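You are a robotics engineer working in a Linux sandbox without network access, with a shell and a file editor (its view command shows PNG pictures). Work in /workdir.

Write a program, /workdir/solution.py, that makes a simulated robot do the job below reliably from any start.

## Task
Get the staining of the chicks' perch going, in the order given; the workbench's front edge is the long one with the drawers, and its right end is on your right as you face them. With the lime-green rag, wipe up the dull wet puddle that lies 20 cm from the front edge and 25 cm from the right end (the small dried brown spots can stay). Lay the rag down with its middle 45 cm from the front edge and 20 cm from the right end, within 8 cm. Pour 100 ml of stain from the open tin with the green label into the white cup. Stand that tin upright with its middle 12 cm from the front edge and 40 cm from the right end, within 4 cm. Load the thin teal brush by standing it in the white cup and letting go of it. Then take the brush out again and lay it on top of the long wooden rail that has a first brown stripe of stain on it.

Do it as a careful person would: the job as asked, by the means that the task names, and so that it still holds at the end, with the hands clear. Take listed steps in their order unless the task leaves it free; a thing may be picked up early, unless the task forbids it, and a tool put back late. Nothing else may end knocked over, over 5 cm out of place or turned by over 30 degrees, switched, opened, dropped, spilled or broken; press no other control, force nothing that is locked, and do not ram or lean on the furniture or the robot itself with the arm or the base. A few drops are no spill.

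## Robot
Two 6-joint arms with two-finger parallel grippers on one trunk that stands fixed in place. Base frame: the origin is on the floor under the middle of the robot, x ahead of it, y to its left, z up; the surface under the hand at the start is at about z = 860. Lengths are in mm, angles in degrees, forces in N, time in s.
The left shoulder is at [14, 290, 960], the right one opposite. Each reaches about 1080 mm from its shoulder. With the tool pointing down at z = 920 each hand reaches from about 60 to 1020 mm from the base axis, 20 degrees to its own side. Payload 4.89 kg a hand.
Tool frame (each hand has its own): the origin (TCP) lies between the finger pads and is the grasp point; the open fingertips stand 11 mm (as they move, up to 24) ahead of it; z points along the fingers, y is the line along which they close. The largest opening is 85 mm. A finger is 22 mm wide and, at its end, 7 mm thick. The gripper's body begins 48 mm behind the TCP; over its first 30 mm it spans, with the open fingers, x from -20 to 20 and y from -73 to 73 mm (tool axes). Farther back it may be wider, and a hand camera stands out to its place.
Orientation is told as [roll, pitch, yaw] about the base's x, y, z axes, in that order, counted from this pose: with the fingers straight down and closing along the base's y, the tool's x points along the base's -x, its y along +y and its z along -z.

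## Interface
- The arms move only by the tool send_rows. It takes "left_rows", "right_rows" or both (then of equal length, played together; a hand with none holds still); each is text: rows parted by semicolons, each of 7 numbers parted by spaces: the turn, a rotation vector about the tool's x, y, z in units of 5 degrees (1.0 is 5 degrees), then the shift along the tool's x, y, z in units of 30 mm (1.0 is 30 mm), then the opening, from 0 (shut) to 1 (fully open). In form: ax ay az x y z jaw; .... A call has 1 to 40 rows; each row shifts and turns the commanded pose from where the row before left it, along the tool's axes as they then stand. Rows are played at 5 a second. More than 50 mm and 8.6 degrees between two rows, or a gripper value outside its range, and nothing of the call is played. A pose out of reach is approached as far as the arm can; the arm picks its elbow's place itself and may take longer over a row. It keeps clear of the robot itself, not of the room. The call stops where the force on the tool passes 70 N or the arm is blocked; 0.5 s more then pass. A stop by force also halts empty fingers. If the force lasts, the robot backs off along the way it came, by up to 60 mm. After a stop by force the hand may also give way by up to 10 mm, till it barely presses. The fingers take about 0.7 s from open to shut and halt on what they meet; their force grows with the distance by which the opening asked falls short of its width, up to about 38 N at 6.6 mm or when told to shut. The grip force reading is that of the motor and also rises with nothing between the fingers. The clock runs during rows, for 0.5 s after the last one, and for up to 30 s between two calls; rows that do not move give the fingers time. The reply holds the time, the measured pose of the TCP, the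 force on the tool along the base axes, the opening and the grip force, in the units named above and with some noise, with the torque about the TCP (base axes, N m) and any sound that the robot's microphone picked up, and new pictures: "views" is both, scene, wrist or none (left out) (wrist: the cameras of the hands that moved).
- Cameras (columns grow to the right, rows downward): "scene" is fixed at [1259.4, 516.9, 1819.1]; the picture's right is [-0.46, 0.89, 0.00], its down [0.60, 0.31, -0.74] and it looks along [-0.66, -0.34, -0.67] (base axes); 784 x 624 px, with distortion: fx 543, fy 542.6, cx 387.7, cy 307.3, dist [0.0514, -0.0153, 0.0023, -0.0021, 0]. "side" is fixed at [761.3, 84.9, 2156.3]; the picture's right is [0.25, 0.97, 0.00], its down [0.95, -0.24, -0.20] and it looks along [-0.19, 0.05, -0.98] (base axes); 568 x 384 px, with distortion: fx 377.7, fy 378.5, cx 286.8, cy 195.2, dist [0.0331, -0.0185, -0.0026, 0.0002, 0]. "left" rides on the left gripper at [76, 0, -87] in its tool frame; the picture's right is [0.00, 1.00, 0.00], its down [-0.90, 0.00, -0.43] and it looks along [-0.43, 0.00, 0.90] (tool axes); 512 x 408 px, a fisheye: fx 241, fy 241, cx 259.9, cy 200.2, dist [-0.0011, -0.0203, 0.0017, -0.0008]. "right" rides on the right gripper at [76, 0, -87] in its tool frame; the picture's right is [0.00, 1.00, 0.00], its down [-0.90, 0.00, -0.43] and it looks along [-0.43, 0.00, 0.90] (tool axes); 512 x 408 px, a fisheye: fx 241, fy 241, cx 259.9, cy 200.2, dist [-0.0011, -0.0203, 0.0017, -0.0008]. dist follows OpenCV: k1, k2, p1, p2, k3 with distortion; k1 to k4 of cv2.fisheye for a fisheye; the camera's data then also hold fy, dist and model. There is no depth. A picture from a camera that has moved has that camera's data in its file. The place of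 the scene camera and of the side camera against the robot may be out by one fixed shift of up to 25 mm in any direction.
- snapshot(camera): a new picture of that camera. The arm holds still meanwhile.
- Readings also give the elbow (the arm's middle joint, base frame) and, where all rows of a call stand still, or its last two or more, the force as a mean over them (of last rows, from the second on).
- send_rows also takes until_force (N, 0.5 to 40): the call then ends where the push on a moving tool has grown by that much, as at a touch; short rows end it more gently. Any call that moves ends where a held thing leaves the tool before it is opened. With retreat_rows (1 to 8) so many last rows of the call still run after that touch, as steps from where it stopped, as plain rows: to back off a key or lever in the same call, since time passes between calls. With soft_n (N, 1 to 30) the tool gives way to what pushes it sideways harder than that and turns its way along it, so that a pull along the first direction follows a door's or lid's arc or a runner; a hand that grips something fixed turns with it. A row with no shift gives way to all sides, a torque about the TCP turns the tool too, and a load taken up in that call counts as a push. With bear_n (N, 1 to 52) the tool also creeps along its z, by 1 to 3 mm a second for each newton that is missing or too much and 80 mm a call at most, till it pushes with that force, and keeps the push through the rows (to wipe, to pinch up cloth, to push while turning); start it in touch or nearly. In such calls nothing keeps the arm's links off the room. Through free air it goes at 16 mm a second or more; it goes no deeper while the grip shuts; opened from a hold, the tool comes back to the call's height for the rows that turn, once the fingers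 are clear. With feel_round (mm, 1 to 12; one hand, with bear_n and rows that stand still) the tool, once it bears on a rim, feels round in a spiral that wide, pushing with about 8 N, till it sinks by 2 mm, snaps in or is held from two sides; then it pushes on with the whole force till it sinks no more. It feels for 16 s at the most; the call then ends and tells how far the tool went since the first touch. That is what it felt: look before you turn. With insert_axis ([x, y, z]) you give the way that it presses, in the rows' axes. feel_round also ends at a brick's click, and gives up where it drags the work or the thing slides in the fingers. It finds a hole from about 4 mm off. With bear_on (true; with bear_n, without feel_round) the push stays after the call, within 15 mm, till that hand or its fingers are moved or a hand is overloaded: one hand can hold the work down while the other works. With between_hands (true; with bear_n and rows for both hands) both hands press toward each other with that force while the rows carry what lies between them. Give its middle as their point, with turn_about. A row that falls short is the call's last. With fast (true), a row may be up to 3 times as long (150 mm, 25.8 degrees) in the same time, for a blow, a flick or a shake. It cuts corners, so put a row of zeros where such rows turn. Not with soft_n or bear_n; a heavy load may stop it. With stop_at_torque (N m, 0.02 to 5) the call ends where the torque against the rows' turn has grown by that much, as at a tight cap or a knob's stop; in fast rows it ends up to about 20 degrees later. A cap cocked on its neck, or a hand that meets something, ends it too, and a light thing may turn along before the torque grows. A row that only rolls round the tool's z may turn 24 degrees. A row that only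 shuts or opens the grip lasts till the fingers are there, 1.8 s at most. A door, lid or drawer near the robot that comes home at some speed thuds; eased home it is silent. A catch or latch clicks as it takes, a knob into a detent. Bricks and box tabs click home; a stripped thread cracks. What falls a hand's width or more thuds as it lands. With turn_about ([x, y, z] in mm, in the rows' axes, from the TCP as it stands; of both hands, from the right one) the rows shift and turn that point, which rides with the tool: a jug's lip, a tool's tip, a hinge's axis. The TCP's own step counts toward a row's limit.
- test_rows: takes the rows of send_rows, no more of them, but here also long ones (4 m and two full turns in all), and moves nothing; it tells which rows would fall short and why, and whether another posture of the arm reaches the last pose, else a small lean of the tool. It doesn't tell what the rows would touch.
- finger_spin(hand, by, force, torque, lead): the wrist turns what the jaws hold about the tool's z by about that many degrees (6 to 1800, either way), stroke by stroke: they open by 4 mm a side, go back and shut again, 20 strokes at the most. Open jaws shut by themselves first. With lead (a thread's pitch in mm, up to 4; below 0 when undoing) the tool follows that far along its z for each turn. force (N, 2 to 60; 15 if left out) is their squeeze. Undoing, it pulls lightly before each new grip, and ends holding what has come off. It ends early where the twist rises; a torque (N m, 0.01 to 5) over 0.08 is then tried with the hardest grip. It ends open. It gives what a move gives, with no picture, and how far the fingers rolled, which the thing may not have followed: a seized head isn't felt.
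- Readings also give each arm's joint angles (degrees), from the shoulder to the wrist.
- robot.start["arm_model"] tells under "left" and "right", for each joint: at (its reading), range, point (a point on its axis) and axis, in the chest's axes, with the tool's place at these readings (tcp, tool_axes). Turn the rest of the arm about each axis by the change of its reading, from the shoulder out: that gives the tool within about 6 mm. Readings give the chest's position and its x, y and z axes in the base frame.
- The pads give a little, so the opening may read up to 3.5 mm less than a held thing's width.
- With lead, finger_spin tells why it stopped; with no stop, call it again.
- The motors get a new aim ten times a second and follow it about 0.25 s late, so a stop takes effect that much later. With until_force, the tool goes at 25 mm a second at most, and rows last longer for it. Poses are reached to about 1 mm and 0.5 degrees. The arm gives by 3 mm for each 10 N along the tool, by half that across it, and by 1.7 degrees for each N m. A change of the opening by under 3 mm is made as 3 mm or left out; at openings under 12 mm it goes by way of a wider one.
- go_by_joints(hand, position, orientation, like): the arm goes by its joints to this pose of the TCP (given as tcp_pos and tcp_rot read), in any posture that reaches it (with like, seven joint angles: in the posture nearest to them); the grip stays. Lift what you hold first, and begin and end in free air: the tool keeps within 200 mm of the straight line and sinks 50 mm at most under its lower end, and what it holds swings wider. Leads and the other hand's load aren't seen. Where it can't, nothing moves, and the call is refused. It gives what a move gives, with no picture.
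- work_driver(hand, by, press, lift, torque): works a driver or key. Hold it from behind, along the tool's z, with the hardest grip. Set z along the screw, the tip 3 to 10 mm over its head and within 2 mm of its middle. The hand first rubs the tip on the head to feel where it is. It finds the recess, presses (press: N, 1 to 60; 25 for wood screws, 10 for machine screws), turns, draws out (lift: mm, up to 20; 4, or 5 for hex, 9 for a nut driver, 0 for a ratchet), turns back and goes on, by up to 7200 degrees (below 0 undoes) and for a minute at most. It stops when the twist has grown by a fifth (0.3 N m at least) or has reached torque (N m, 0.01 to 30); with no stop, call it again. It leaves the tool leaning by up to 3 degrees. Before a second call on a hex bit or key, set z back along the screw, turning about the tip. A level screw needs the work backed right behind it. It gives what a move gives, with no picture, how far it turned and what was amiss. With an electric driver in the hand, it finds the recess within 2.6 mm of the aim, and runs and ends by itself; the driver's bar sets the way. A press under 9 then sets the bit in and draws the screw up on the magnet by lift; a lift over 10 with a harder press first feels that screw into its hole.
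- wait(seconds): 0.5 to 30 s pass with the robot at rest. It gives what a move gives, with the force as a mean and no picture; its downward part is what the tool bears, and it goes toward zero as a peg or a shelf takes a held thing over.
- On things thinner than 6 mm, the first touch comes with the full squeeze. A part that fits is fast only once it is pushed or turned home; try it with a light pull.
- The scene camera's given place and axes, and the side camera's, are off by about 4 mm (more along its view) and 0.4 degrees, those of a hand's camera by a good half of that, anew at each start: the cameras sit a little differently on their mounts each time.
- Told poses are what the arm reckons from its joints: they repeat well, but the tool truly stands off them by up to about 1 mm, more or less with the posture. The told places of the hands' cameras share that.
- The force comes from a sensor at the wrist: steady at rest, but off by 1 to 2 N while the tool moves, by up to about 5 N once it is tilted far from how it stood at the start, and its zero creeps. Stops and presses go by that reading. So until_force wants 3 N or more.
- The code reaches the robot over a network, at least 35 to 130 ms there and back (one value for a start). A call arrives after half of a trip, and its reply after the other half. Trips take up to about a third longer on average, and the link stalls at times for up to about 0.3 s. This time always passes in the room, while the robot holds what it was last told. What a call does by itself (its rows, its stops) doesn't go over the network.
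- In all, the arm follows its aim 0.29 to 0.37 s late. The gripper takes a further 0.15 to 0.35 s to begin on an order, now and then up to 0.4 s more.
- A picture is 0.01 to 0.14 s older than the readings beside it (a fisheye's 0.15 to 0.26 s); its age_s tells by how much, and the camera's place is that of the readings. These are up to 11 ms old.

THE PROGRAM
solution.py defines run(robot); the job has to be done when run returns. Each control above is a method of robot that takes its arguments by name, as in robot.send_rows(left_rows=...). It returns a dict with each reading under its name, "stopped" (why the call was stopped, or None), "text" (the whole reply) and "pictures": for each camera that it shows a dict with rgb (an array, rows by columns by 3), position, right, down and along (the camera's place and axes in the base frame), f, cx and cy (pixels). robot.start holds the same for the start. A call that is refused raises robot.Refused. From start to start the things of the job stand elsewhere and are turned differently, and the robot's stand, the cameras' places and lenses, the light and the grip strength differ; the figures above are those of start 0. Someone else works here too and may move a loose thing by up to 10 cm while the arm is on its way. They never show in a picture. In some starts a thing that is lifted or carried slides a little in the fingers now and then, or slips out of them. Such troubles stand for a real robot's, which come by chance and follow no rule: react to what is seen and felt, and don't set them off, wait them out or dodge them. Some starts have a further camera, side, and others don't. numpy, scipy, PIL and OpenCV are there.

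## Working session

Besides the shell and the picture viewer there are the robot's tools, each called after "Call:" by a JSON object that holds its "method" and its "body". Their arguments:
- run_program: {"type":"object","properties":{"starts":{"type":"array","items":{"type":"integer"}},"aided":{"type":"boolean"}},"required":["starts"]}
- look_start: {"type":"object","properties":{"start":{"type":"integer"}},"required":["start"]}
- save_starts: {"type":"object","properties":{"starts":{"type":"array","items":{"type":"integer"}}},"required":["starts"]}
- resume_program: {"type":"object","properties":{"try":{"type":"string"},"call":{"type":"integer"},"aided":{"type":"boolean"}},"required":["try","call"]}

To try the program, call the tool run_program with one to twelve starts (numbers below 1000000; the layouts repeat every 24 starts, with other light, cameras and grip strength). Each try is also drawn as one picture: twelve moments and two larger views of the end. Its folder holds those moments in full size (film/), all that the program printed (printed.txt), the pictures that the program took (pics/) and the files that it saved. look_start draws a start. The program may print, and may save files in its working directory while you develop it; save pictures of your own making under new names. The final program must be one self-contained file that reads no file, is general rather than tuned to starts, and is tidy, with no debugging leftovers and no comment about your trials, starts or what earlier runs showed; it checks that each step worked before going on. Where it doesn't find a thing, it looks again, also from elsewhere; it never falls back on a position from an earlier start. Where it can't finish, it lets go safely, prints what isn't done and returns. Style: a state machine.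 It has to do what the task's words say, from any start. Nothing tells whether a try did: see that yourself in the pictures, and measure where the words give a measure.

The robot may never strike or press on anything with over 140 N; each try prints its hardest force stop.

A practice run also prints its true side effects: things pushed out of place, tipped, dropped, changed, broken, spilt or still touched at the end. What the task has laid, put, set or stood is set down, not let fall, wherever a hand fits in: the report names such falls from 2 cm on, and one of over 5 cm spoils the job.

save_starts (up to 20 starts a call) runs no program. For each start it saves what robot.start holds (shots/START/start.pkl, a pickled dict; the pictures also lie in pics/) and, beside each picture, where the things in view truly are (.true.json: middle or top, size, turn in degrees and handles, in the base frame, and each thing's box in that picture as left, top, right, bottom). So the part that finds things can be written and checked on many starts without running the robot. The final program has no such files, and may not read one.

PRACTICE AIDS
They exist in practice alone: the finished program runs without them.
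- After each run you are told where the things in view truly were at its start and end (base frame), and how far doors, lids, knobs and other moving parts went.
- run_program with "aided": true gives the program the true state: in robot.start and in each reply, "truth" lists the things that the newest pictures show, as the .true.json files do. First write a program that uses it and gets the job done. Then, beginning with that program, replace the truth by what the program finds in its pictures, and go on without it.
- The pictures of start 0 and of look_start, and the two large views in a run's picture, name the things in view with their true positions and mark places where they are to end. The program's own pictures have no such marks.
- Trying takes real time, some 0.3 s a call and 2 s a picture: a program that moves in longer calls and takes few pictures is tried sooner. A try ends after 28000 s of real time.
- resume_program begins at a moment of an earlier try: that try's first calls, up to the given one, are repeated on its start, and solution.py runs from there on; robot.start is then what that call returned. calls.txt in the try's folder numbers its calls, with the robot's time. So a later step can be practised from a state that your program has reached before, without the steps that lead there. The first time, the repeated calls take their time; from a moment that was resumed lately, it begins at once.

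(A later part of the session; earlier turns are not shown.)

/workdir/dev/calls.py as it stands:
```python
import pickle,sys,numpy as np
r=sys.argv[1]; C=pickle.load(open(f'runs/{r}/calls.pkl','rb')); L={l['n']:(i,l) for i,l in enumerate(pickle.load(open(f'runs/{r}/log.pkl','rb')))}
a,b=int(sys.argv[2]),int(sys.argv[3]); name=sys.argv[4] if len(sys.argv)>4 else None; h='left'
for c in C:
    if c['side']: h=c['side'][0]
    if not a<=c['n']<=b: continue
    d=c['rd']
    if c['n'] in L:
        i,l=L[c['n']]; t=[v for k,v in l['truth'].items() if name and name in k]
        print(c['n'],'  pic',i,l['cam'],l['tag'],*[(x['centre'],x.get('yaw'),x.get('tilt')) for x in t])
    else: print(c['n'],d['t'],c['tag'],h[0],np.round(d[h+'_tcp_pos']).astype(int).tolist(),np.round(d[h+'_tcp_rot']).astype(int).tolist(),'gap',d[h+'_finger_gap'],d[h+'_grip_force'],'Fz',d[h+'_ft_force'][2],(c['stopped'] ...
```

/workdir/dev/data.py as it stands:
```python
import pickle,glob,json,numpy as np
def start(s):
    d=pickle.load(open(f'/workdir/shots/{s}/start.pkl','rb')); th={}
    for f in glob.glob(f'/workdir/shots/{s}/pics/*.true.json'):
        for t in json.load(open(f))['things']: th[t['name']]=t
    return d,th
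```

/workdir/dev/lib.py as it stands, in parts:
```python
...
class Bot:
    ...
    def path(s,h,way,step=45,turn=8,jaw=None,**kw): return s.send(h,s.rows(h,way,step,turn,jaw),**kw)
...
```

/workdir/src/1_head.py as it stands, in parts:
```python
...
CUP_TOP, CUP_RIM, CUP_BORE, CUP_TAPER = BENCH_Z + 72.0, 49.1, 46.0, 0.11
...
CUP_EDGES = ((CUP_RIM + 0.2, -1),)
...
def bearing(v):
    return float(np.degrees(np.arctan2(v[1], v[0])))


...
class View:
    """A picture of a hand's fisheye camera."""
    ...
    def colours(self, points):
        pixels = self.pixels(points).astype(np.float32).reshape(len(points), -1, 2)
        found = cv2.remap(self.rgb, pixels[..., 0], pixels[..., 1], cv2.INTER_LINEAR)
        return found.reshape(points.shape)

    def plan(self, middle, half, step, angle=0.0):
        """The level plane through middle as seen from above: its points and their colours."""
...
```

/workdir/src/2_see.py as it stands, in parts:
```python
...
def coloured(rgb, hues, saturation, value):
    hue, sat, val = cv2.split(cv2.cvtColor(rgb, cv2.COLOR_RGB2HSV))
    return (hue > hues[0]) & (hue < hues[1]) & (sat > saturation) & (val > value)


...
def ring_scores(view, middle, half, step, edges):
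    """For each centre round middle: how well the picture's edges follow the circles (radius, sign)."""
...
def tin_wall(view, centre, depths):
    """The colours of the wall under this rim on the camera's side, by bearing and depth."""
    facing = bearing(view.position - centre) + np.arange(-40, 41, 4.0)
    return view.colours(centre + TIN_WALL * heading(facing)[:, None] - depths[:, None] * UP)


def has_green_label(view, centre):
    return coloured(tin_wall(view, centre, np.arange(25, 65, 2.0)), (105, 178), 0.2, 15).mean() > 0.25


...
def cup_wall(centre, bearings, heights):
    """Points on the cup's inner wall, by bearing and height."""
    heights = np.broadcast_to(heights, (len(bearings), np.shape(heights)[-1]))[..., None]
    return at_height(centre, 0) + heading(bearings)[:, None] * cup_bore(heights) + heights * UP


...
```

Call:
{"method": "run_program", "body": {"starts": [0,51,55,61,62,64,65,66,67,68,69,71], "aided": true}}

```text
start 0: the program ran to its end; ended at 68 s after 30 calls; force stops 0; side effects: stain jug tipped; stain jug is still touched; picture: runs/010_start0/film.png
truly, at the start (base frame, mm): microfibre rag middle [822.0, -362.0, 863.0], its own corners [[688.0, -243.0, 863.0], [701.0, -486.0, 863.0], [947.0, -476.0, 863.0], [935.0, -232.0, 863.0]], 100% lying open; workbench top [595.0, 270.0, 860.0], turned -90.0 degrees; open stain tin middle [482.0, -95.0, 918.0], turned 155.0 degrees; stain cup middle [381.0, 47.0, 896.0], turned -104.0 degrees; teal brush middle [374.0, 336.0, 865.0], turned -164.0 degrees; long perch rail middle [540.0, 400.0, 879.0], turned -90.0 degrees; red brush middle [650.0, 130.0, 865.0], turned -86.0 degrees; wide paint brush middle [715.0, 120.0, 868.0], turned -87.0 degrees
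truly, at the end (base frame, mm): microfibre rag middle [822.0, -362.0, 863.0], its own corners [[688.0, -243.0, 863.0], [701.0, -486.0, 863.0], [947.0, -476.0, 863.0], [935.0, -232.0, 863.0]], 100% lying open; workbench top [595.0, 270.0, 860.0], turned -90.0 degrees; open stain tin middle [390.0, -245.0, 979.0], turned 151.0 degrees; stain cup middle [381.0, 47.0, 896.0], turned -104.0 degrees; teal brush middle [374.0, 336.0, 865.0], turned -164.0 degrees; long perch rail middle [540.0, 400.0, 879.0], turned -90.0 degrees; stirring stick middle [285.0, 620.0, 862.0], turned -90.0 degrees; sanding block middle [685.0, 370.0, 875.0], turned -96.0 degrees
truly, parts that move: right bench drawer slides from 0 (shut) to 330 (open) mm: 0 at the start, 0 to 0 on the way, 0 at the end
28.7 36.0 40.9 41.2 CRASH Trouble('the right hand ended 18 mm short of its aim') 458

start 51: the program ran to its end; ended at 282 s after 150 calls; force stops 0; side effects: none; picture: runs/010_start51/film.png
truly, at the start (base frame, mm): microfibre rag middle [822.0, -262.0, 863.0], its own corners [[688.0, -143.0, 863.0], [701.0, -387.0, 863.0], [947.0, -376.0, 863.0], [935.0, -133.0, 863.0]], 100% lying open; workbench top [595.0, 370.0, 860.0], turned -90.0 degrees; open stain tin middle [530.0, 10.0, 918.0], turned -90.0 degrees; stain cup middle [393.0, 123.0, 896.0], turned 57.0 degrees; teal brush middle [252.0, 268.0, 865.0], turned -116.0 degrees; long perch rail middle [540.0, 500.0, 879.0], turned -90.0 degrees; red brush middle [650.0, 230.0, 865.0], turned -86.0 degrees; wide paint brush middle [715.0, 220.0, 868.0], turned -87.0 degrees; sanding block middle [685.0, 470.0, 875.0], turned -96.0 degrees
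truly, at the end (base frame, mm): microfibre rag middle [667.0, -213.0, 879.0], its own corners [[576.0, -230.0, 863.0], [636.0, -256.0, 865.0], [732.0, -251.0, 863.0], [710.0, -207.0, 862.0]], 31% lying open; workbench top [595.0, 370.0, 860.0], turned -90.0 degrees; open stain tin middle [330.0, -31.0, 918.0], turned -91.0 degrees; stain cup middle [393.0, 123.0, 896.0], turned 57.0 degrees; teal brush middle [538.0, 516.0, 903.0], turned -92.0 degrees; long perch rail middle [540.0, 500.0, 879.0], turned -90.0 degrees; stirring stick middle [285.0, 720.0, 862.0], turned -90.0 degrees; middle bench drawer middle [416.0, 370.0, 730.0], slid to 0.0 (shut 0.0, open 330.0); sanding block middle [685.0, 470.0, 875.0], turned -96.0 degrees
truly, parts that move: middle bench drawer slides from 0 (shut) to 330 (open) mm: 0 at the start, 0 to 0 on the way, 0 at the end; right bench drawer slides from 0 (shut) to 330 (open) mm: 0 at the start, 0 to 0 on the way, 0 at the end; drill chuck turns from 0 (shut) to 360 (open) degrees: 0 at the start, 0 to 0 on the way, 0 at the end; drill direction switch slides from 0 (shut) to 8 (open) mm: 0 at the start, 0 to 0 on the way, 0 at the end; drill trigger slides from 0 (shut) to 8 (open) mm: -0 at the start, -0 to -0 on the way, -0 at the end
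Poured 99 ml.
The job is done.

start 55: the program ran to its end; ended at 266 s after 148 calls; force stops 0; side effects: none; picture: runs/010_start55/film.png
truly, at the start (base frame, mm): microfibre rag middle [922.0, -462.0, 863.0], its own corners [[788.0, -343.0, 863.0], [801.0, -586.0, 863.0], [1047.0, -576.0, 863.0], [1035.0, -332.0, 863.0]], 100% lying open; workbench top [695.0, 170.0, 860.0], turned -90.0 degrees; open stain tin middle [630.0, -190.0, 918.0], turned -90.0 degrees; stain cup middle [425.0, -51.0, 896.0], turned 87.0 degrees; teal brush middle [382.0, 56.0, 865.0], turned -159.0 degrees; long perch rail middle [640.0, 300.0, 879.0], turned -90.0 degrees
truly, at the end (base frame, mm): microfibre rag middle [751.0, -420.0, 882.0], its own corners [[717.0, -379.0, 863.0], [694.0, -495.0, 863.0], [822.0, -488.0, 863.0], [808.0, -476.0, 863.0]], 28% lying open; workbench top [695.0, 170.0, 860.0], turned -90.0 degrees; open stain tin middle [429.0, -233.0, 918.0], turned -90.0 degrees; stain cup middle [425.0, -51.0, 896.0], turned 87.0 degrees; teal brush middle [641.0, 282.0, 903.0], turned 90.0 degrees; long perch rail middle [640.0, 300.0, 879.0], turned -90.0 degrees; stirring stick middle [385.0, 520.0, 862.0], turned -90.0 degrees
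truly, parts that move: right bench drawer slides from 0 (shut) to 330 (open) mm: 0 at the start, 0 to 0 on the way, 0 at the end; middle bench drawer slides from 0 (shut) to 330 (open) mm: 0 at the start, 0 to 0 on the way, 0 at the end; drill chuck turns from 0 (shut) to 360 (open) degrees: 0 at the start, 0 to 0 on the way, 0 at the end
Poured 98 ml.
The job is done.

start 61: the program ran to its end; ended at 285 s after 146 calls; force stops 0; side effects: none; picture: runs/010_start61/film.png
truly, at the start (base frame, mm): microfibre rag middle [822.0, -262.0, 863.0], its own corners [[688.0, -143.0, 863.0], [701.0, -387.0, 863.0], [947.0, -376.0, 863.0], [935.0, -133.0, 863.0]], 100% lying open; workbench top [595.0, 370.0, 860.0], turned -90.0 degrees; open stain tin middle [493.0, -6.0, 918.0], turned 130.0 degrees; stain cup middle [427.0, 123.0, 896.0], turned 84.0 degrees; teal brush middle [334.0, 397.0, 865.0], turned -148.0 degrees; long perch rail middle [540.0, 500.0, 879.0], turned -90.0 degrees; red brush middle [650.0, 230.0, 865.0], turned -86.0 degrees; wide paint brush middle [715.0, 220.0, 868.0], turned -87.0 degrees; sanding block middle [685.0, 470.0, 875.0], turned -96.0 degrees; lid middle [900.0, 140.0, 979.0], turned -90.0 degrees
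truly, at the end (base frame, mm): microfibre rag middle [643.0, -260.0, 880.0], its own corners [[581.0, -245.0, 863.0], [633.0, -273.0, 862.0], [711.0, -255.0, 867.0], [656.0, -231.0, 863.0]], 31% lying open; workbench top [595.0, 370.0, 860.0], turned -90.0 degrees; open stain tin middle [330.0, -27.0, 918.0], turned 134.0 degrees; stain cup middle [427.0, 123.0, 896.0], turned 84.0 degrees; teal brush middle [537.0, 519.0, 903.0], turned -92.0 degrees; long perch rail middle [540.0, 500.0, 879.0], turned -90.0 degrees; stirring stick middle [285.0, 720.0, 862.0], turned -90.0 degrees; middle bench drawer middle [416.0, 370.0, 730.0], slid to 0.0 (shut 0.0, open 330.0); sanding block middle [685.0, 470.0, 875.0], turned -96.0 degrees
truly, parts that move: middle bench drawer slides from 0 (shut) to 330 (open) mm: 0 at the start, 0 to 0 on the way, 0 at the end; right bench drawer slides from 0 (shut) to 330 (open) mm: 0 at the start, 0 to 0 on the way, 0 at the end; left bench drawer slides from 0 (shut) to 330 (open) mm: 0 at the start, 0 to 0 on the way, 0 at the end; drill chuck turns from 0 (shut) to 360 (open) degrees: 0 at the start, 0 to 0 on the way, 0 at the end; drill trigger slides from 0 (shut) to 8 (open) mm: -0 at the start, -0 to -0 on the way, -0 at the end; drill direction switch slides from 0 (shut) to 8 (open) mm: 0 at the start, 0 to 0 on the way, 0 at the end
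Poured 98 ml.
The job is done.

start 62: the program ran to its end; ended at 286 s after 153 calls; force stops 0; side effects: none; picture: runs/010_start62/film.png
truly, at the start (base frame, mm): microfibre rag middle [972.0, -412.0, 863.0], its own corners [[838.0, -293.0, 863.0], [851.0, -537.0, 863.0], [1097.0, -526.0, 863.0], [1085.0, -283.0, 863.0]], 100% lying open; workbench top [745.0, 220.0, 860.0], turned -90.0 degrees; open stain tin middle [648.0, -115.0, 918.0], turned -161.0 degrees; stain cup middle [516.0, -41.0, 896.0], turned 84.0 degrees; teal brush middle [464.0, 248.0, 865.0], turned 154.0 degrees; long perch rail middle [669.0, 342.0, 879.0], turned 94.0 degrees
truly, at the end (base frame, mm): microfibre rag middle [825.0, -358.0, 879.0], its own corners [[722.0, -344.0, 863.0], [749.0, -372.0, 863.0], [850.0, -398.0, 864.0], [838.0, -331.0, 863.0]], 27% lying open; workbench top [745.0, 220.0, 860.0], turned -90.0 degrees; open stain tin middle [481.0, -180.0, 918.0], turned -159.0 degrees; stain cup middle [516.0, -41.0, 896.0], turned 84.0 degrees; teal brush middle [667.0, 338.0, 903.0], turned -88.0 degrees; long perch rail middle [669.0, 342.0, 879.0], turned 94.0 degrees; stirring stick middle [435.0, 570.0, 862.0], turned -90.0 degrees
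truly, parts that move: right bench drawer slides from 0 (shut) to 330 (open) mm: 0 at the start, 0 to 0 on the way, 0 at the end; middle bench drawer slides from 0 (shut) to 330 (open) mm: 0 at the start, 0 to 0 on the way, 0 at the end; drill chuck turns from 0 (shut) to 360 (open) degrees: 0 at the start, 0 to 0 on the way, 0 at the end; drill trigger slides from 0 (shut) to 8 (open) mm: -0 at the start, -0 to -0 on the way, -0 at the end; left bench drawer slides from 0 (shut) to 330 (open) mm: 0 at the start, 0 to 0 on the way, 0 at the end; drill direction switch slides from 0 (shut) to 8 (open) mm: 0 at the start, 0 to 0 on the way, 0 at the end
Poured 107 ml.
The job is done.

start 64: the program ran to its end; ended at 288 s after 152 calls; force stops 0; side effects: none; picture: runs/010_start64/film.png
truly, at the start (base frame, mm): microfibre rag middle [872.0, -312.0, 863.0], its own corners [[738.0, -193.0, 863.0], [751.0, -436.0, 863.0], [997.0, -426.0, 863.0], [985.0, -182.0, 863.0]], 100% lying open; workbench top [645.0, 320.0, 860.0], turned -90.0 degrees; open stain tin middle [580.0, -40.0, 918.0], turned -90.0 degrees; stain cup middle [448.0, 66.0, 896.0], turned 7.0 degrees; teal brush middle [379.0, 369.0, 865.0], turned -136.0 degrees; long perch rail middle [590.0, 450.0, 879.0], turned -90.0 degrees
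truly, at the end (base frame, mm): microfibre rag middle [704.0, -300.0, 878.0], its own corners [[622.0, -287.0, 863.0], [693.0, -318.0, 862.0], [774.0, -301.0, 864.0], [741.0, -277.0, 863.0]], 32% lying open; workbench top [645.0, 320.0, 860.0], turned -90.0 degrees; open stain tin middle [377.0, -82.0, 918.0], turned -87.0 degrees; stain cup middle [448.0, 66.0, 896.0], turned 7.0 degrees; teal brush middle [589.0, 466.0, 903.0], turned -90.0 degrees; long perch rail middle [590.0, 450.0, 879.0], turned -90.0 degrees; stirring stick middle [335.0, 670.0, 862.0], turned -90.0 degrees
truly, parts that move: right bench drawer slides from 0 (shut) to 330 (open) mm: 0 at the start, 0 to 0 on the way, 0 at the end; middle bench drawer slides from 0 (shut) to 330 (open) mm: 0 at the start, 0 to 0 on the way, 0 at the end; drill chuck turns from 0 (shut) to 360 (open) degrees: 0 at the start, 0 to 0 on the way, 0 at the end; drill trigger slides from 0 (shut) to 8 (open) mm: -0 at the start, -0 to -0 on the way, -0 at the end; drill direction switch slides from 0 (shut) to 8 (open) mm: 0 at the start, 0 to 0 on the way, 0 at the end
Poured 98 ml.
The job is done.

start 65: the program ran to its end; ended at 280 s after 153 calls; force stops 0; side effects: none; picture: runs/010_start65/film.png
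truly, at the start (base frame, mm): microfibre rag middle [822.0, -262.0, 863.0], its own corners [[688.0, -143.0, 863.0], [701.0, -387.0, 863.0], [947.0, -376.0, 863.0], [935.0, -133.0, 863.0]], 100% lying open; workbench top [595.0, 370.0, 860.0], turned -90.0 degrees; open stain tin middle [455.0, -7.0, 918.0], turned -159.0 degrees; stain cup middle [394.0, 188.0, 896.0], turned -10.0 degrees; teal brush middle [371.0, 381.0, 865.0], turned 177.0 degrees; long perch rail middle [540.0, 500.0, 879.0], turned -90.0 degrees
truly, at the end (base frame, mm): microfibre rag middle [651.0, -217.0, 879.0], its own corners [[599.0, -200.0, 863.0], [580.0, -280.0, 864.0], [666.0, -262.0, 866.0], [693.0, -228.0, 863.0]], 27% lying open; workbench top [595.0, 370.0, 860.0], turned -90.0 degrees; open stain tin middle [329.0, -29.0, 918.0], turned -158.0 degrees; stain cup middle [394.0, 188.0, 896.0], turned -10.0 degrees; teal brush middle [536.0, 518.0, 903.0], turned -91.0 degrees; long perch rail middle [540.0, 500.0, 879.0], turned -90.0 degrees; stirring stick middle [285.0, 720.0, 862.0], turned -90.0 degrees; middle bench drawer middle [416.0, 370.0, 730.0], slid to 0.0 (shut 0.0, open 330.0); sanding block middle [685.0, 470.0, 875.0], turned -96.0 degrees
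truly, parts that move: middle bench drawer slides from 0 (shut) to 330 (open) mm: 0 at the start, 0 to 0 on the way, 0 at the end; right bench drawer slides from 0 (shut) to 330 (open) mm: 0 at the start, 0 to 0 on the way, 0 at the end; drill chuck turns from 0 (shut) to 360 (open) degrees: 0 at the start, 0 to 0 on the way, 0 at the end; left bench drawer slides from 0 (shut) to 330 (open) mm: 0 at the start, 0 to 0 on the way, 0 at the end; drill trigger slides from 0 (shut) to 8 (open) mm: -0 at the start, -0 to -0 on the way, -0 at the end; drill direction switch slides from 0 (shut) to 8 (open) mm: 0 at the start, 0 to 0 on the way, 0 at the end
Poured 105 ml.
The job is done.

start 66: the program ran to its end; ended at 270 s after 152 calls; force stops 0; side effects: none; picture: runs/010_start66/film.png
truly, at the start (base frame, mm): microfibre rag middle [822.0, -312.0, 863.0], its own corners [[688.0, -193.0, 863.0], [701.0, -437.0, 863.0], [947.0, -426.0, 863.0], [935.0, -183.0, 863.0]], 100% lying open; workbench top [595.0, 320.0, 860.0], turned -90.0 degrees; open stain tin middle [461.0, -59.0, 918.0], turned -54.0 degrees; stain cup middle [372.0, 116.0, 896.0], turned 117.0 degrees; teal brush middle [342.0, 347.0, 865.0], turned -135.0 degrees; long perch rail middle [540.0, 450.0, 879.0], turned -90.0 degrees; red brush middle [650.0, 180.0, 865.0], turned -86.0 degrees; wide paint brush middle [715.0, 170.0, 868.0], turned -87.0 degrees; sanding block middle [685.0, 420.0, 875.0], turned -96.0 degrees
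truly, at the end (base frame, mm): microfibre rag middle [653.0, -287.0, 883.0], its own corners [[605.0, -258.0, 862.0], [597.0, -345.0, 862.0], [747.0, -317.0, 863.0], [734.0, -316.0, 863.0]], 27% lying open; workbench top [595.0, 320.0, 860.0], turned -90.0 degrees; open stain tin middle [329.0, -86.0, 918.0], turned -52.0 degrees; stain cup middle [372.0, 116.0, 896.0], turned 117.0 degrees; teal brush middle [540.0, 462.0, 903.0], turned -90.0 degrees; long perch rail middle [540.0, 450.0, 879.0], turned -90.0 degrees; stirring stick middle [285.0, 670.0, 862.0], turned -90.0 degrees; sanding block middle [685.0, 420.0, 875.0], turned -96.0 degrees; middle bench drawer middle [416.0, 320.0, 730.0], slid to 0.0 (shut 0.0, open 330.0)
truly, parts that move: middle bench drawer slides from 0 (shut) to 330 (open) mm: 0 at the start, 0 to 0 on the way, 0 at the end; right bench drawer slides from 0 (shut) to 330 (open) mm: 0 at the start, 0 to 0 on the way, 0 at the end; drill chuck turns from 0 (shut) to 360 (open) degrees: 0 at the start, 0 to 0 on the way, 0 at the end; drill trigger slides from 0 (shut) to 8 (open) mm: -0 at the start, -0 to -0 on the way, -0 at the end; drill direction switch slides from 0 (shut) to 8 (open) mm: 0 at the start, 0 to 0 on the way, 0 at the end
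Poured 100 ml.
The job is done.

start 67: the program ran to its end; ended at 297 s after 139 calls; force stops 0; side effects: none; picture: runs/010_start67/film.png
truly, at the start (base frame, mm): microfibre rag middle [822.0, -262.0, 863.0], its own corners [[688.0, -143.0, 863.0], [701.0, -386.0, 863.0], [947.0, -376.0, 863.0], [935.0, -132.0, 863.0]], 100% lying open; workbench top [595.0, 370.0, 860.0], turned -90.0 degrees; open stain tin middle [491.0, 30.0, 918.0], turned -165.0 degrees; stain cup middle [395.0, 178.0, 896.0], turned 75.0 degrees; teal brush middle [289.0, 427.0, 865.0], turned -1.0 degrees; long perch rail middle [540.0, 500.0, 879.0], turned -90.0 degrees; red brush middle [650.0, 230.0, 865.0], turned -86.0 degrees
truly, at the end (base frame, mm): microfibre rag middle [645.0, -236.0, 882.0], its own corners [[598.0, -213.0, 862.0], [592.0, -309.0, 863.0], [720.0, -229.0, 863.0], [695.0, -223.0, 864.0]], 29% lying open; workbench top [595.0, 370.0, 860.0], turned -90.0 degrees; open stain tin middle [328.0, -30.0, 918.0], turned -164.0 degrees; stain cup middle [395.0, 178.0, 896.0], turned 75.0 degrees; teal brush middle [289.0, 427.0, 865.0], turned -1.0 degrees; long perch rail middle [540.0, 500.0, 879.0], turned -90.0 degrees; stirring stick middle [285.0, 720.0, 862.0], turned -90.0 degrees; middle bench drawer middle [416.0, 370.0, 730.0], slid to 0.0 (shut 0.0, open 330.0); sanding block middle [685.0, 470.0, 875.0], turned -96.0 degrees
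truly, parts that move: middle bench drawer slides from 0 (shut) to 330 (open) mm: 0 at the start, 0 to 0 on the way, 0 at the end; right bench drawer slides from 0 (shut) to 330 (open) mm: 0 at the start, 0 to 0 on the way, 0 at the end
Poured 101 ml.
take_brush: the left hand ended 18 mm short of its aim
take_brush: the left hand ended 21 mm short of its aim
take_brush: the brush is not between the fingers
take_brush: the brush is not between the fingers
take_brush: the left hand ended 18 mm short of its aim
Not done: load the brush, lay the brush on the rail

start 68: the program ran to its end; ended at 276 s after 150 calls; force stops 0; side effects: none; picture: runs/010_start68/film.png
truly, at the start (base frame, mm): microfibre rag middle [822.0, -312.0, 863.0], its own corners [[688.0, -193.0, 863.0], [701.0, -436.0, 863.0], [947.0, -426.0, 863.0], [935.0, -182.0, 863.0]], 100% lying open; workbench top [595.0, 320.0, 860.0], turned -90.0 degrees; open stain tin middle [473.0, -38.0, 918.0], turned 7.0 degrees; stain cup middle [390.0, 100.0, 896.0], turned -90.0 degrees; teal brush middle [353.0, 407.0, 865.0], turned -104.0 degrees; long perch rail middle [540.0, 450.0, 879.0], turned -90.0 degrees; red brush middle [650.0, 180.0, 865.0], turned -86.0 degrees
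truly, at the end (base frame, mm): microfibre rag middle [669.0, -287.0, 881.0], its own corners [[675.0, -231.0, 863.0], [594.0, -297.0, 863.0], [731.0, -308.0, 864.0], [751.0, -283.0, 863.0]], 27% lying open; workbench top [595.0, 320.0, 860.0], turned -90.0 degrees; open stain tin middle [334.0, -81.0, 918.0], turned 5.0 degrees; stain cup middle [391.0, 102.0, 896.0], turned -92.0 degrees; teal brush middle [537.0, 430.0, 903.0], turned -89.0 degrees; long perch rail middle [540.0, 450.0, 879.0], turned -90.0 degrees; stirring stick middle [285.0, 670.0, 862.0], turned -90.0 degrees; sanding block middle [685.0, 420.0, 875.0], turned -96.0 degrees; middle bench drawer middle [416.0, 320.0, 730.0], slid to 0.0 (shut 0.0, open 330.0)
truly, parts that move: middle bench drawer slides from 0 (shut) to 330 (open) mm: 0 at the start, 0 to 0 on the way, 0 at the end; right bench drawer slides from 0 (shut) to 330 (open) mm: 0 at the start, 0 to 0 on the way, 0 at the end; left bench drawer slides from 0 (shut) to 330 (open) mm: 0 at the start, 0 to 0 on the way, 0 at the end; drill chuck turns from 0 (shut) to 360 (open) degrees: 0 at the start, 0 to 0 on the way, 0 at the end; drill trigger slides from 0 (shut) to 8 (open) mm: -0 at the start, -0 to -0 on the way, -0 at the end
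Poured 99 ml.
The job is done.

start 69: the program ran to its end; ended at 282 s after 148 calls; force stops 0; side effects: none; picture: runs/010_start69/film.png
truly, at the start (base frame, mm): microfibre rag middle [922.0, -462.0, 863.0], its own corners [[788.0, -343.0, 863.0], [801.0, -586.0, 863.0], [1047.0, -576.0, 863.0], [1035.0, -332.0, 863.0]], 100% lying open; workbench top [695.0, 170.0, 860.0], turned -90.0 degrees; open stain tin middle [579.0, -201.0, 918.0], turned -161.0 degrees; stain cup middle [526.0, -36.0, 896.0], turned 5.0 degrees; teal brush middle [376.0, 139.0, 865.0], turned -153.0 degrees; long perch rail middle [640.0, 300.0, 879.0], turned -90.0 degrees
truly, at the end (base frame, mm): microfibre rag middle [759.0, -407.0, 882.0], its own corners [[675.0, -429.0, 863.0], [728.0, -441.0, 863.0], [824.0, -418.0, 863.0], [766.0, -404.0, 862.0]], 27% lying open; workbench top [695.0, 170.0, 860.0], turned -90.0 degrees; open stain tin middle [425.0, -228.0, 918.0], turned -158.0 degrees; stain cup middle [527.0, -35.0, 896.0], turned 4.0 degrees; teal brush middle [639.0, 316.0, 903.0], turned -90.0 degrees; long perch rail middle [640.0, 300.0, 879.0], turned -90.0 degrees; stirring stick middle [385.0, 520.0, 862.0], turned -90.0 degrees
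truly, parts that move: right bench drawer slides from 0 (shut) to 330 (open) mm: 0 at the start, 0 to 0 on the way, 0 at the end; middle bench drawer slides from 0 (shut) to 330 (open) mm: 0 at the start, 0 to 0 on the way, 0 at the end; drill chuck turns from 0 (shut) to 360 (open) degrees: 0 at the start, 0 to 0 on the way, 0 at the end; drill trigger slides from 0 (shut) to 8 (open) mm: -0 at the start, -0 to -0 on the way, -0 at the end
Poured 99 ml.
The job is done.

start 71: the program ran to its end; ended at 132 s after 60 calls; force stops 0; side effects: none; picture: runs/010_start71/film.png
truly, at the start (base frame, mm): microfibre rag middle [872.0, -412.0, 863.0], its own corners [[738.0, -293.0, 863.0], [751.0, -536.0, 863.0], [997.0, -526.0, 863.0], [985.0, -282.0, 863.0]], 100% lying open; workbench top [645.0, 220.0, 860.0], turned -90.0 degrees; open stain tin middle [552.0, -124.0, 918.0], turned 111.0 degrees; stain cup middle [393.0, -11.0, 896.0], turned -75.0 degrees; teal brush middle [299.0, 100.0, 865.0], turned -91.0 degrees; long perch rail middle [527.0, 340.0, 879.0], turned -92.0 degrees; red brush middle [700.0, 80.0, 865.0], turned -86.0 degrees
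truly, at the end (base frame, mm): microfibre rag middle [704.0, -382.0, 882.0], its own corners [[672.0, -347.0, 863.0], [644.0, -442.0, 862.0], [795.0, -423.0, 863.0], [782.0, -421.0, 863.0]], 28% lying open; workbench top [645.0, 220.0, 860.0], turned -90.0 degrees; open stain tin middle [552.0, -124.0, 918.0], turned 111.0 degrees; stain cup middle [393.0, -11.0, 896.0], turned -75.0 degrees; teal brush middle [299.0, 100.0, 865.0], turned -91.0 degrees; long perch rail middle [527.0, 340.0, 879.0], turned -92.0 degrees; stirring stick middle [335.0, 570.0, 862.0], turned -90.0 degrees
truly, parts that move: right bench drawer slides from 0 (shut) to 330 (open) mm: 0 at the start, 0 to 0 on the way, 0 at the end; middle bench drawer slides from 0 (shut) to 330 (open) mm: 0 at the start, 0 to 0 on the way, 0 at the end
watch_cup: the cup is not where it was
watch_cup: the cup is not where it was
watch_cup: the cup is not where it was
watch_cup: the cup is not where it was
watch_cup: the cup is not where it was
Not done: pour the stain, stand the tin, load the brush, lay the brush on the rail
```

```bash
cd /workdir; python dev/calls.py 010_start67 98 139 teal | cut -c1-250; python - <<'EOF'
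import pickle
C=pickle.load(open('runs/010_start67/calls.pkl','rb'))
for c in C:
    if c['n'] in (103,104,105): print(c['n'],c['tag'],c['text'],'\n')
C=pickle.load(open('runs/010_start0/calls.pkl','rb'))
for c in C[-3:]: print(c['n'],c['tag'],c['text'],'\n')
EOF
python dev/show.py 010_start71
```

```text
98 184.7 seek_rail/search/travel/go l [380, 367, 1210] [0, 0, 0] gap 0.0 16.1 Fz -0.2 
99   pic 39 left seek_rail/search ([289.0, 427.0, 865.0], -1.0, 0)
100 188.1 take_brush/search/travel/go l [380, 367, 1210] [0, 0, 0] gap 25.9 0.0 Fz -0.3 
101   pic 40 left take_brush/search ([289.0, 427.0, 865.0], -1.0, 0)
102 194.7 take_brush/close_in/travel/go l [246, 430, 991] [0, 0, 180] gap 25.9 0.2 Fz 0.6 
103   pic 41 left take_brush/close_in ([289.0, 427.0, 865.0], -1.0, 0)
104 196.2 take_brush/go l [246, 428, 948] [0, 0, 179] gap 25.9 0.1 Fz 0.5 
105 199.7 attempt/back_off/rise/go l [247, 428, 1090] [0, 0, 179] gap 25.9 0.1 Fz -0.1 
106 205.9 take_brush/search/travel/go l [380, 367, 1210] [0, 0, 0] gap 25.9 0.0 Fz 0.6 
107   pic 42 left take_brush/search ([289.0, 427.0, 865.0], -1.0, 0)
108 212.4 take_brush/close_in/travel/go l [245, 429, 989] [0, 0, 179] gap 25.9 0.0 Fz 1.2 
109   pic 43 left take_brush/close_in ([289.0, 427.0, 865.0], -1.0, 0)
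110 214.0 take_brush/go l [245, 427, 951] [0, 0, 179] gap 25.9 0.1 Fz 0.6 
111 217.5 attempt/back_off/rise/go l [245, 428, 1090] [0, 0, 179] gap 25.9 0.0 Fz -0.2 
112 223.6 take_brush/search/travel/go l [379, 368, 1211] [0, 0, 0] gap 25.9 0.1 Fz -0.2 
113   pic 44 left take_brush/search ([289.0, 427.0, 865.0], -1.0, 0)
114 230.1 take_brush/close_in/travel/go l [246, 428, 990] [0, 0, 179] gap 25.9 0.0 Fz 0.1 
115   pic 45 left take_brush/close_in ([289.0, 427.0, 865.0], -1.0, 0)
116 231.7 take_brush/go l [246, 429, 944] [0, 0, 179] gap 25.9 0.0 Fz 0.4 
117   pic 46 left take_brush ([289.0, 427.0, 865.0], -1.0, 0)
118 237.2 take_brush/touch l [246, 429, 943] [0, 0, 179] gap 25.9 0.1 Fz 0.5 
119 238.8 take_brush/grip l [246, 429, 943] [0, 0, 179] gap 0.0 23.7 Fz 0.4 
120 240.9 take_brush/rise/go l [246, 429, 968] [0, 0, 179] gap 0.0 23.2 Fz 0.3 
121 244.2 attempt/back_off/rise/go l [246, 428, 1090] [0, 0, 179] gap 0.0 23.4 Fz -0.3 
122 250.3 take_brush/search/travel/go l [380, 368, 1210] [0, 0, 1] gap 25.9 0.2 Fz -0.2 
123   pic 47 left take_brush/search ([289.0, 427.0, 865.0], -1.0, 0)
124 256.9 take_brush/close_in/travel/go l [246, 429, 990] [0, 0, 179] gap 25.9 0.1 Fz 0.2 
125   pic 48 left take_brush/close_in ([289.0, 427.0, 865.0], -1.0, 0)
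126 258.6 take_brush/go l [247, 428, 942] [0, 0, 178] gap 25.9 0.0 Fz 0.7 
127   pic 49 left take_brush ([289.0, 427.0, 865.0], -1.0, 0)
128 264.2 take_brush/touch l [247, 429, 942] [0, 0, 178] gap 25.9 0.0 Fz 0.2 
129 265.7 take_brush/grip l [247, 429, 942] [0, 0, 178] gap 0.0 23.1 Fz -0.2 
130 267.9 take_brush/rise/go l [247, 429, 966] [0, 0, 178] gap 0.0 23.6 Fz -0.3 
131 271.2 attempt/back_off/rise/go l [247, 428, 1090] [0, 0, 178] gap 0.0 23.4 Fz 0.0 
132 277.3 take_brush/search/travel/go l [381, 368, 1209] [0, 0, 0] gap 25.9 0.0 Fz -0.6 
133   pic 50 left take_brush/search ([289.0, 427.0, 865.0], -1.0, 0)
134 283.8 take_brush/close_in/travel/go l [246, 429, 990] [0, 0, 179] gap 25.9 0.1 Fz 0.1 
135   pic 51 left take_brush/close_in ([289.0, 427.0, 865.0], -1.0, 0)
136 285.4 take_brush/go l [246, 429, 948] [0, 0, 178] gap 25.9 0.0 Fz 0.3 
137 288.9 attempt/back_off/rise/go l [246, 428, 1090] [0, 0, 178] gap 25.9 0.0 Fz 0.1 
138 290.6 attempt/park/travel/go r [350, -420, 1160] [0, 0, 0] gap 34.1 0.1 Fz 0.2 
139 296.7 attempt/park/travel/go l [350, 420, 1161] [0, 0, 0] gap 25.9 0.0 Fz -0.7 
103 take_brush/close_in taken 

104 take_brush/go t: 196.2
left_tcp_pos: [246.5, 428.5, 947.7]
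left_tcp_rot: [0.0, 0.2, 179.0]
left_ft_force: [-0.1, -0.6, 0.5]
left_wrist_torque: [0.08, -0.05, 0.01]
left_finger_gap: 25.9
left_grip_force: 0.1
left_joint angles: [-48.7, -58.7, 0.0, 147.4, 88.9, 89.8, 130.3]
left_elbow: [-173.9, 142.0, 1181.0]
left hand out of reach, approached as far as the arm can: row 3 (row 3: the arm would meet the robot's body; short by 8.0 mm and 0.0 degrees)
right_tcp_pos: [350.3, -420.3, 1158.6]
right_tcp_rot: [0.1, 0.2, -0.1]
right_ft_force: [-0.6, 0.0, -0.1]
right_wrist_torque: [-0.02, -0.09, 0.0]
right_finger_gap: 34.1
right_grip_force: 0.1
right_joint angles: [-27.6, -32.0, 0.0, 110.2, 77.9, 90.0, -27.5]
right_elbow: [-136.0, -309.0, 1320.0]
left joints allow a turn about the tool's z of: [0.0, -40.0]
chest position: [0.2, 0.0, 960.0]
chest axes: [[1.0, 0.0, 0.0], [0.0, 1.0, 0.0], [0.0, 0.0, 1.0]] 

105 attempt/back_off/rise/go t: 199.7
left_tcp_pos: [246.6, 427.9, 1089.8]
left_tcp_rot: [0.0, 0.2, 179.0]
left_ft_force: [-0.5, 0.2, -0.1]
left_mean force: [-0.62, 0.03, -0.01]
left_wrist_torque: [-0.04, -0.08, -0.01]
left_finger_gap: 25.9
left_grip_force: 0.1
left_joint angles: [-48.5, -54.0, 0.0, 125.9, 72.1, 89.8, 130.5]
left_elbow: [-162.9, 157.8, 1210.1]
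right_tcp_pos: [350.3, -420.3, 1158.6]
right_tcp_rot: [0.1, 0.2, -0.1]
right_ft_force: [-0.9, 0.2, 0.5]
right_mean force: [-0.92, 0.09, 0.43]
right_wrist_torque: [-0.03, -0.15, 0.0]
right_finger_gap: 34.1
right_grip_force: 0.0
right_joint angles: [-27.6, -32.0, 0.0, 110.2, 77.9, 90.0, -27.5]
right_elbow: [-136.0, -309.0, 1320.0]
left joints allow a turn about the tool's z of: [300.0, -40.0]
chest position: [0.2, 0.0, 960.0]
chest axes: [[1.0, 0.0, 0.0], [0.0, 1.0, 0.0], [0.0, 0.0, 1.0]] 

28 tilt_tin/go t: 61.0
left_tcp_pos: [349.9, 419.8, 1160.5]
left_tcp_rot: [0.0, 0.0, 0.0]
left_ft_force: [-0.7, 0.8, -0.1]
left_wrist_torque: [-0.11, -0.11, 0.0]
left_finger_gap: 85.1
left_grip_force: 0.0
left_joint angles: [-27.5, -32.2, 0.0, 110.0, 77.8, 90.0, -27.6]
left_elbow: [-136.9, 309.0, 1320.0]
right_tcp_pos: [382.6, -255.2, 1047.1]
right_tcp_rot: [-41.2, 0.3, 149.4]
right_ft_force: [-0.9, 0.4, -5.9]
right_wrist_torque: [0.07, -0.15, -0.07]
right_finger_gap: 4.3
right_grip_force: 35.4
right_joint angles: [-27.0, -42.4, 0.0, 139.9, 100.9, 48.9, -175.1]
right_elbow: [-192.1, -283.9, 1274.1]
right hand out of reach, approached as far as the arm can: row 2 (row 2: joint 6 at its end (1 is at the shoulder); short by 3.0 mm and 1.0 degrees)
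right joints allow a turn about the tool's z of: [350.0, 0.0]
chest position: [0.1, -0.0, 959.9]
chest axes: [[1.0, 0.0, 0.0], [0.0, 1.0, 0.0], [0.0, 0.0, 1.0]] 

29 wait t: 65.0
left_tcp_pos: [349.9, 419.8, 1160.5]
left_tcp_rot: [0.0, 0.0, 0.0]
left_ft_force: [-0.5, 0.4, -0.3]
left_mean force: [-0.33, 0.66, -0.14]
left_wrist_torque: [-0.04, -0.07, 0.0]
left_finger_gap: 85.1
left_grip_force: 0.1
left_joint angles: [-27.5, -32.2, 0.0, 110.0, 77.8, 90.0, -27.6]
left_elbow: [-136.9, 309.0, 1320.0]
right_tcp_pos: [382.6, -255.2, 1047.1]
right_tcp_rot: [-41.2, 0.3, 149.4]
right_ft_force: [-1.0, 0.2, -5.7]
right_mean force: [-1.01, 0.35, -5.93]
right_wrist_torque: [0.08, -0.12, -0.07]
right_finger_gap: 4.3
right_grip_force: 35.0
right_joint angles: [-27.0, -42.4, 0.0, 139.8, 100.9, 48.9, -175.1]
right_elbow: [-192.1, -283.9, 1274.1]
chest position: [0.1, -0.0, 959.9]
chest axes: [[1.0, 0.0, -0.0001], [0.0, 1.0, 0.0], [0.0001, 0.0, 1.0]] 

30 tilt_tin/go t: 68.0
left_tcp_pos: [349.9, 419.8, 1160.5]
left_tcp_rot: [0.0, 0.0, 0.0]
left_ft_force: [-0.1, 0.6, -0.1]
left_mean force: [-0.37, 0.61, -0.17]
left_wrist_torque: [-0.08, -0.02, 0.0]
left_finger_gap: 85.1
left_grip_force: 0.1
left_joint angles: [-27.5, -32.2, 0.0, 110.0, 77.8, 90.0, -27.6]
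left_elbow: [-136.9, 309.0, 1320.0]
right_tcp_pos: [385.4, -250.5, 1045.0]
right_tcp_rot: [-44.5, 0.3, 148.4]
right_ft_force: [-0.7, -0.2, -6.0]
right_mean force: [-0.58, -0.13, -5.95]
right_wrist_torque: [0.13, -0.11, -0.01]
right_finger_gap: 4.3
right_grip_force: 34.9
right_joint angles: [-28.3, -43.4, 0.0, 141.8, 101.9, 45.6, -175.4]
right_elbow: [-194.0, -275.9, 1269.0]
right joints allow a turn about the tool's z of: [350.0, 0.0]
chest position: [0.1, -0.0, 959.9]
chest axes: [[1.0, 0.0, -0.0001], [0.0, 1.0, 0.0], [0.0001, 0.0, 1.0]] 

010_start71 [(0, 'survey', 'right'), (1, 'survey', 'right'), (2, 'survey/sees_wet', 'right'), (3, 'take_rag/search', 'right'), (4, 'take_rag/close_in', 'right'), (5, 'take_rag/close_in', 'right'), (6, 'take_rag', 'right'), (7, 'check_rag/sees_wet', 'right'), (8, 'check_rag', 'right'), (9, 'watch_cup/seek_cup/search', 'left'), (10, 'watch_cup/close_in', 'left'), (11, 'watch_cup/seek_cup/search', 'left'), (12, 'watch_cup/close_in', 'left'), (13, 'watch_cup/seek_cup/search', 'left'), (14, 'watch_cup/close_in', 'left'), (15, 'watch_cup/seek_cup/search', 'left'), (16, 'watch_cup/close_in', 'left'), (17, 'watch_cup/seek_cup/search', 'left'), (18, 'watch_cup/close_in', 'left')]
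```

```bash
cd /workdir && python dev/show.py 010_start71:9,10,12,18 010_start67:39,41,46,4; python dev/calls.py 010_start71 33 45 cup | cut -c1-200; python -c "
import pickle
d=pickle.load(open('shots/0/start.pkl','rb'))
import numpy as np
np.set_printoptions(precision=2,suppress=True)
for h in ('left','right'):
    for k,v in d['arm_model'][h].items(): print(h,k,v)
print([k for k in d])
"
```

```text
33   pic 8 right check_rag ([393.0, -11.0, 896.0], -75.0, 0)
34 79.7 watch_cup/seek_cup/search/travel/go l [416, 219, 1210] [0, 0, 0] gap 0.0 25.1 Fz 0.2 
35   pic 9 left watch_cup/seek_cup/search ([393.0, -11.0, 896.0], -75.0, 0)
36 83.2 watch_cup/close_in/travel/go l [359, 111, 967] [-20, 0, 53] gap 0.0 25.1 Fz 0.2 
37   pic 10 left watch_cup/close_in ([393.0, -11.0, 896.0], -75.0, 0)
38 86.5 attempt/back_off/rise/go l [359, 111, 1091] [-20, 0, 53] gap 0.0 24.9 Fz -0.8 
39 89.6 watch_cup/seek_cup/search/travel/go l [415, 218, 1210] [0, 0, 0] gap 0.0 24.9 Fz -0.3 
40   pic 11 left watch_cup/seek_cup/search ([393.0, -11.0, 896.0], -75.0, 0)
41 93.0 watch_cup/close_in/travel/go l [358, 110, 968] [-20, 0, 53] gap 0.0 24.9 Fz 0.4 
42   pic 12 left watch_cup/close_in ([393.0, -11.0, 896.0], -75.0, 0)
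43 96.4 attempt/back_off/rise/go l [358, 111, 1090] [-20, 0, 53] gap 0.0 25.5 Fz -0.8 
44 99.5 watch_cup/seek_cup/search/travel/go l [416, 219, 1210] [0, 0, 0] gap 0.0 24.7 Fz -0.1 
45   pic 13 left watch_cup/seek_cup/search ([393.0, -11.0, 896.0], -75.0, 0)
left at [19.68, -2.61, 0.0, 82.38, 79.77, 89.98, 19.67]
left range [[-170.0, 170.0], [-95.0, 112.0], [0.0, 0.0], [2.0, 164.0], [-66.0, 273.0], [-170.0, 170.0], [-175.0, 175.0]]
left point [[60.0, 420.0, 0.0], [13.5, 290.1, 0.0], [13.5, 290.1, 0.0], [39.5, 419.9, 424.6], [402.7, 290.0, 494.1], [359.9, 170.4, 494.1], [454.1, 136.7, 394.1]]
left axis [[0.0, 0.0, -1.0], [0.3367, 0.9416, 0.0], [0.0, 0.0, 0.0], [0.3367, 0.9416, 0.0], [-0.3367, -0.9416, 0.0], [0.9416, -0.3367, 0.0], [0.0001, 0.0003, 1.0]]
left slides [False, False, False, False, False, False, False]
left tcp [454.1, 136.7, 252.1]
left tool_axes [[-1.0, 0.0002, 0.0001], [0.0002, 1.0, -0.0003], [-0.0001, -0.0003, -1.0]]
right at [-2.05, -11.07, 0.0, 95.0, 83.96, 89.98, -2.0]
right range [[-170.0, 170.0], [-95.0, 112.0], [0.0, 0.0], [2.0, 164.0], [-66.0, 273.0], [-170.0, 170.0], [-175.0, 175.0]]
right point [[60.0, -420.0, 0.0], [64.9, -282.1, 0.0], [64.9, -282.1, 0.0], [-21.3, -410.1, 417.1], [368.2, -424.0, 458.5], [372.8, -297.1, 458.5], [472.8, -300.6, 358.6]]
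right axis [[0.0, 0.0, 1.0], [0.0357, 0.9994, 0.0], [0.0, 0.0, 0.0], [0.0357, 0.9994, 0.0], [-0.0357, -0.9994, 0.0], [-0.9994, 0.0357, -0.0005], [0.0006, 0.0004, -1.0]]
right slides [False, False, False, False, False, False, False]
right tcp [472.8, -300.6, 216.6]
right tool_axes [[-1.0, 0.0007, -0.0006], [0.0007, 1.0, 0.0004], [0.0006, 0.0004, -1.0]]
['stopped', 'text', 't', 'left_tcp_pos', 'left_tcp_rot', 'left_ft_force', 'left_wrist_torque', 'left_finger_gap', 'left_grip_force', 'left_joint angles', 'left_elbow', 'right_tcp_pos', 'right_tcp_rot', 'right_ft_force', 'right_wrist_torque', 'right_finger_gap', 'right_grip_force', 'right_joint angles', 'right_elbow', 'chest position', 'chest axes', 'pictures', 'arm_model']
```

View /workdir/v/m1.png

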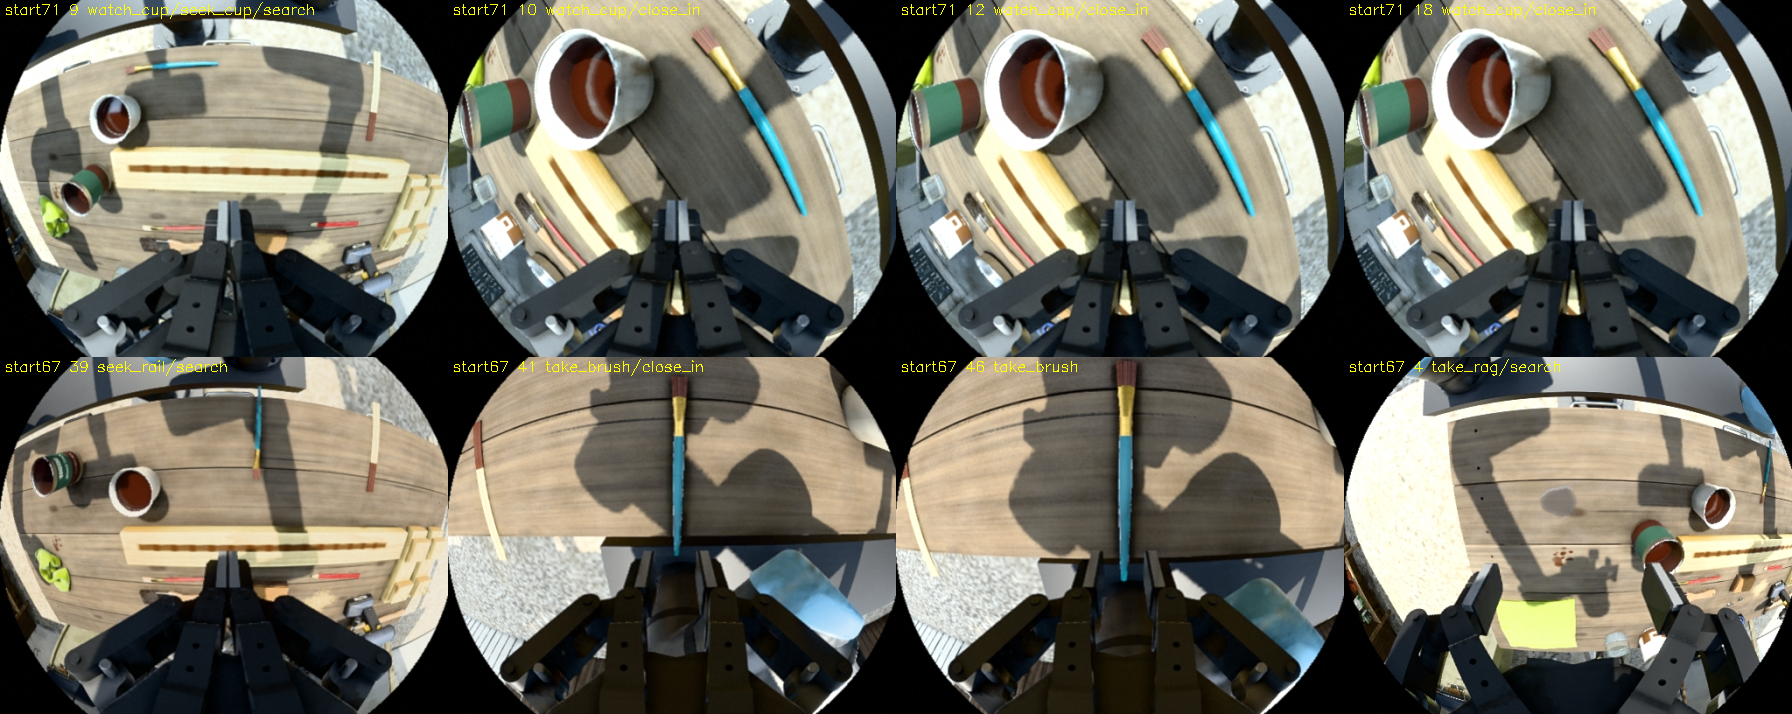

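```bash
cd /workdir && cat > dev/moved.py <<'EOF'
import pickle,sys,glob,numpy as np
for r in sorted(sum((glob.glob(f'runs/{a}*') for a in sys.argv[1:]),[])):
    L=pickle.load(open(r+'/log.pkl','rb')); out=[]
    for name,h,until in(('microfibre rag','right','take_rag'),('open stain tin','right','take_tin'),('teal brush','left','take_brush'),('stain cup','left',None),('long perch rail','left',None)):
        last=None
        for i,l in enumerate(L):
            t=l['truth'].get(name); d=l['rd']
            if until and l['tag'].startswith(until) and 1<d[h+'_finger_gap']<15: break
            if name.endswith('rag') and l['tag'].startswith('check_rag'): break
            if not t: continue
            c=np.array(t['centre'])
            if last is not None and np.linalg.norm(c-last)>6: out.append(f"{name} {i} {l['tag']} {last}->{c} t={d['t']}")
            last=c
    if out: print(r[5:],'; '.join(out))
EOF
python dev/moved.py 008 009 010
cat > dev/t1.py <<'EOF'
import sys,time,pickle,glob,copy; sys.path.insert(0,'dev')
from data import *; from show import *; from lib import R_of
exec(''.join(open(f'src/{n}.py').read() for n in('1_head','2_see','3_arm','4_job')))
np.set_printoptions(precision=2,suppress=True,linewidth=200)
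L=pickle.load(open('runs/010_start71/log.pkl','rb')); v=View(L[10]['pic']); c=np.array([393,-11,932.])
p,s=ring_scores(v,c,10,.5,CUP_EDGES); centre=p.reshape(-1,3)[s.argmax()]; print(s.max(),centre)
far = bearing(centre - v.position) + np.arange(-80, 81, 5.0)
band = v.colours(cup_wall(centre, far, np.array([CUP_TOP - 7.0])))[:, 0]; print(((band.min(-1) > 0.7 * band.max(-1)) & (band.min(-1) > 45)).mean())
w=tin_wall(v, centre, np.arange(25, 65, 2.0)); print(has_green_label(v,centre),coloured(w, (105, 178), 0.2, 15).mean(), np.median(w.reshape(-1,3),0))
inside, rgb = v.plan(centre, 38, 2.0)
mouth = rgb[np.linalg.norm(inside - centre, axis=-1) < 38]
print(((mouth[:, 1] < 0.7 * mouth[:, 0]) | (mouth.max(-1) < 40)).mean())
EOF
python dev/t1.py
```

```text
008_start8 teal brush 50 take_brush [533. 402. 865.]->[505. 496. 865.] t=254.9
009_start35 teal brush 42 take_brush/search [389. 342. 865.]->[362. 249. 865.] t=210.8
0.3892867 [393.2  -7.8 932. ]
1.0
False 0.0 [ 99.83 107.44 104.14]
0.6062222222222222
```

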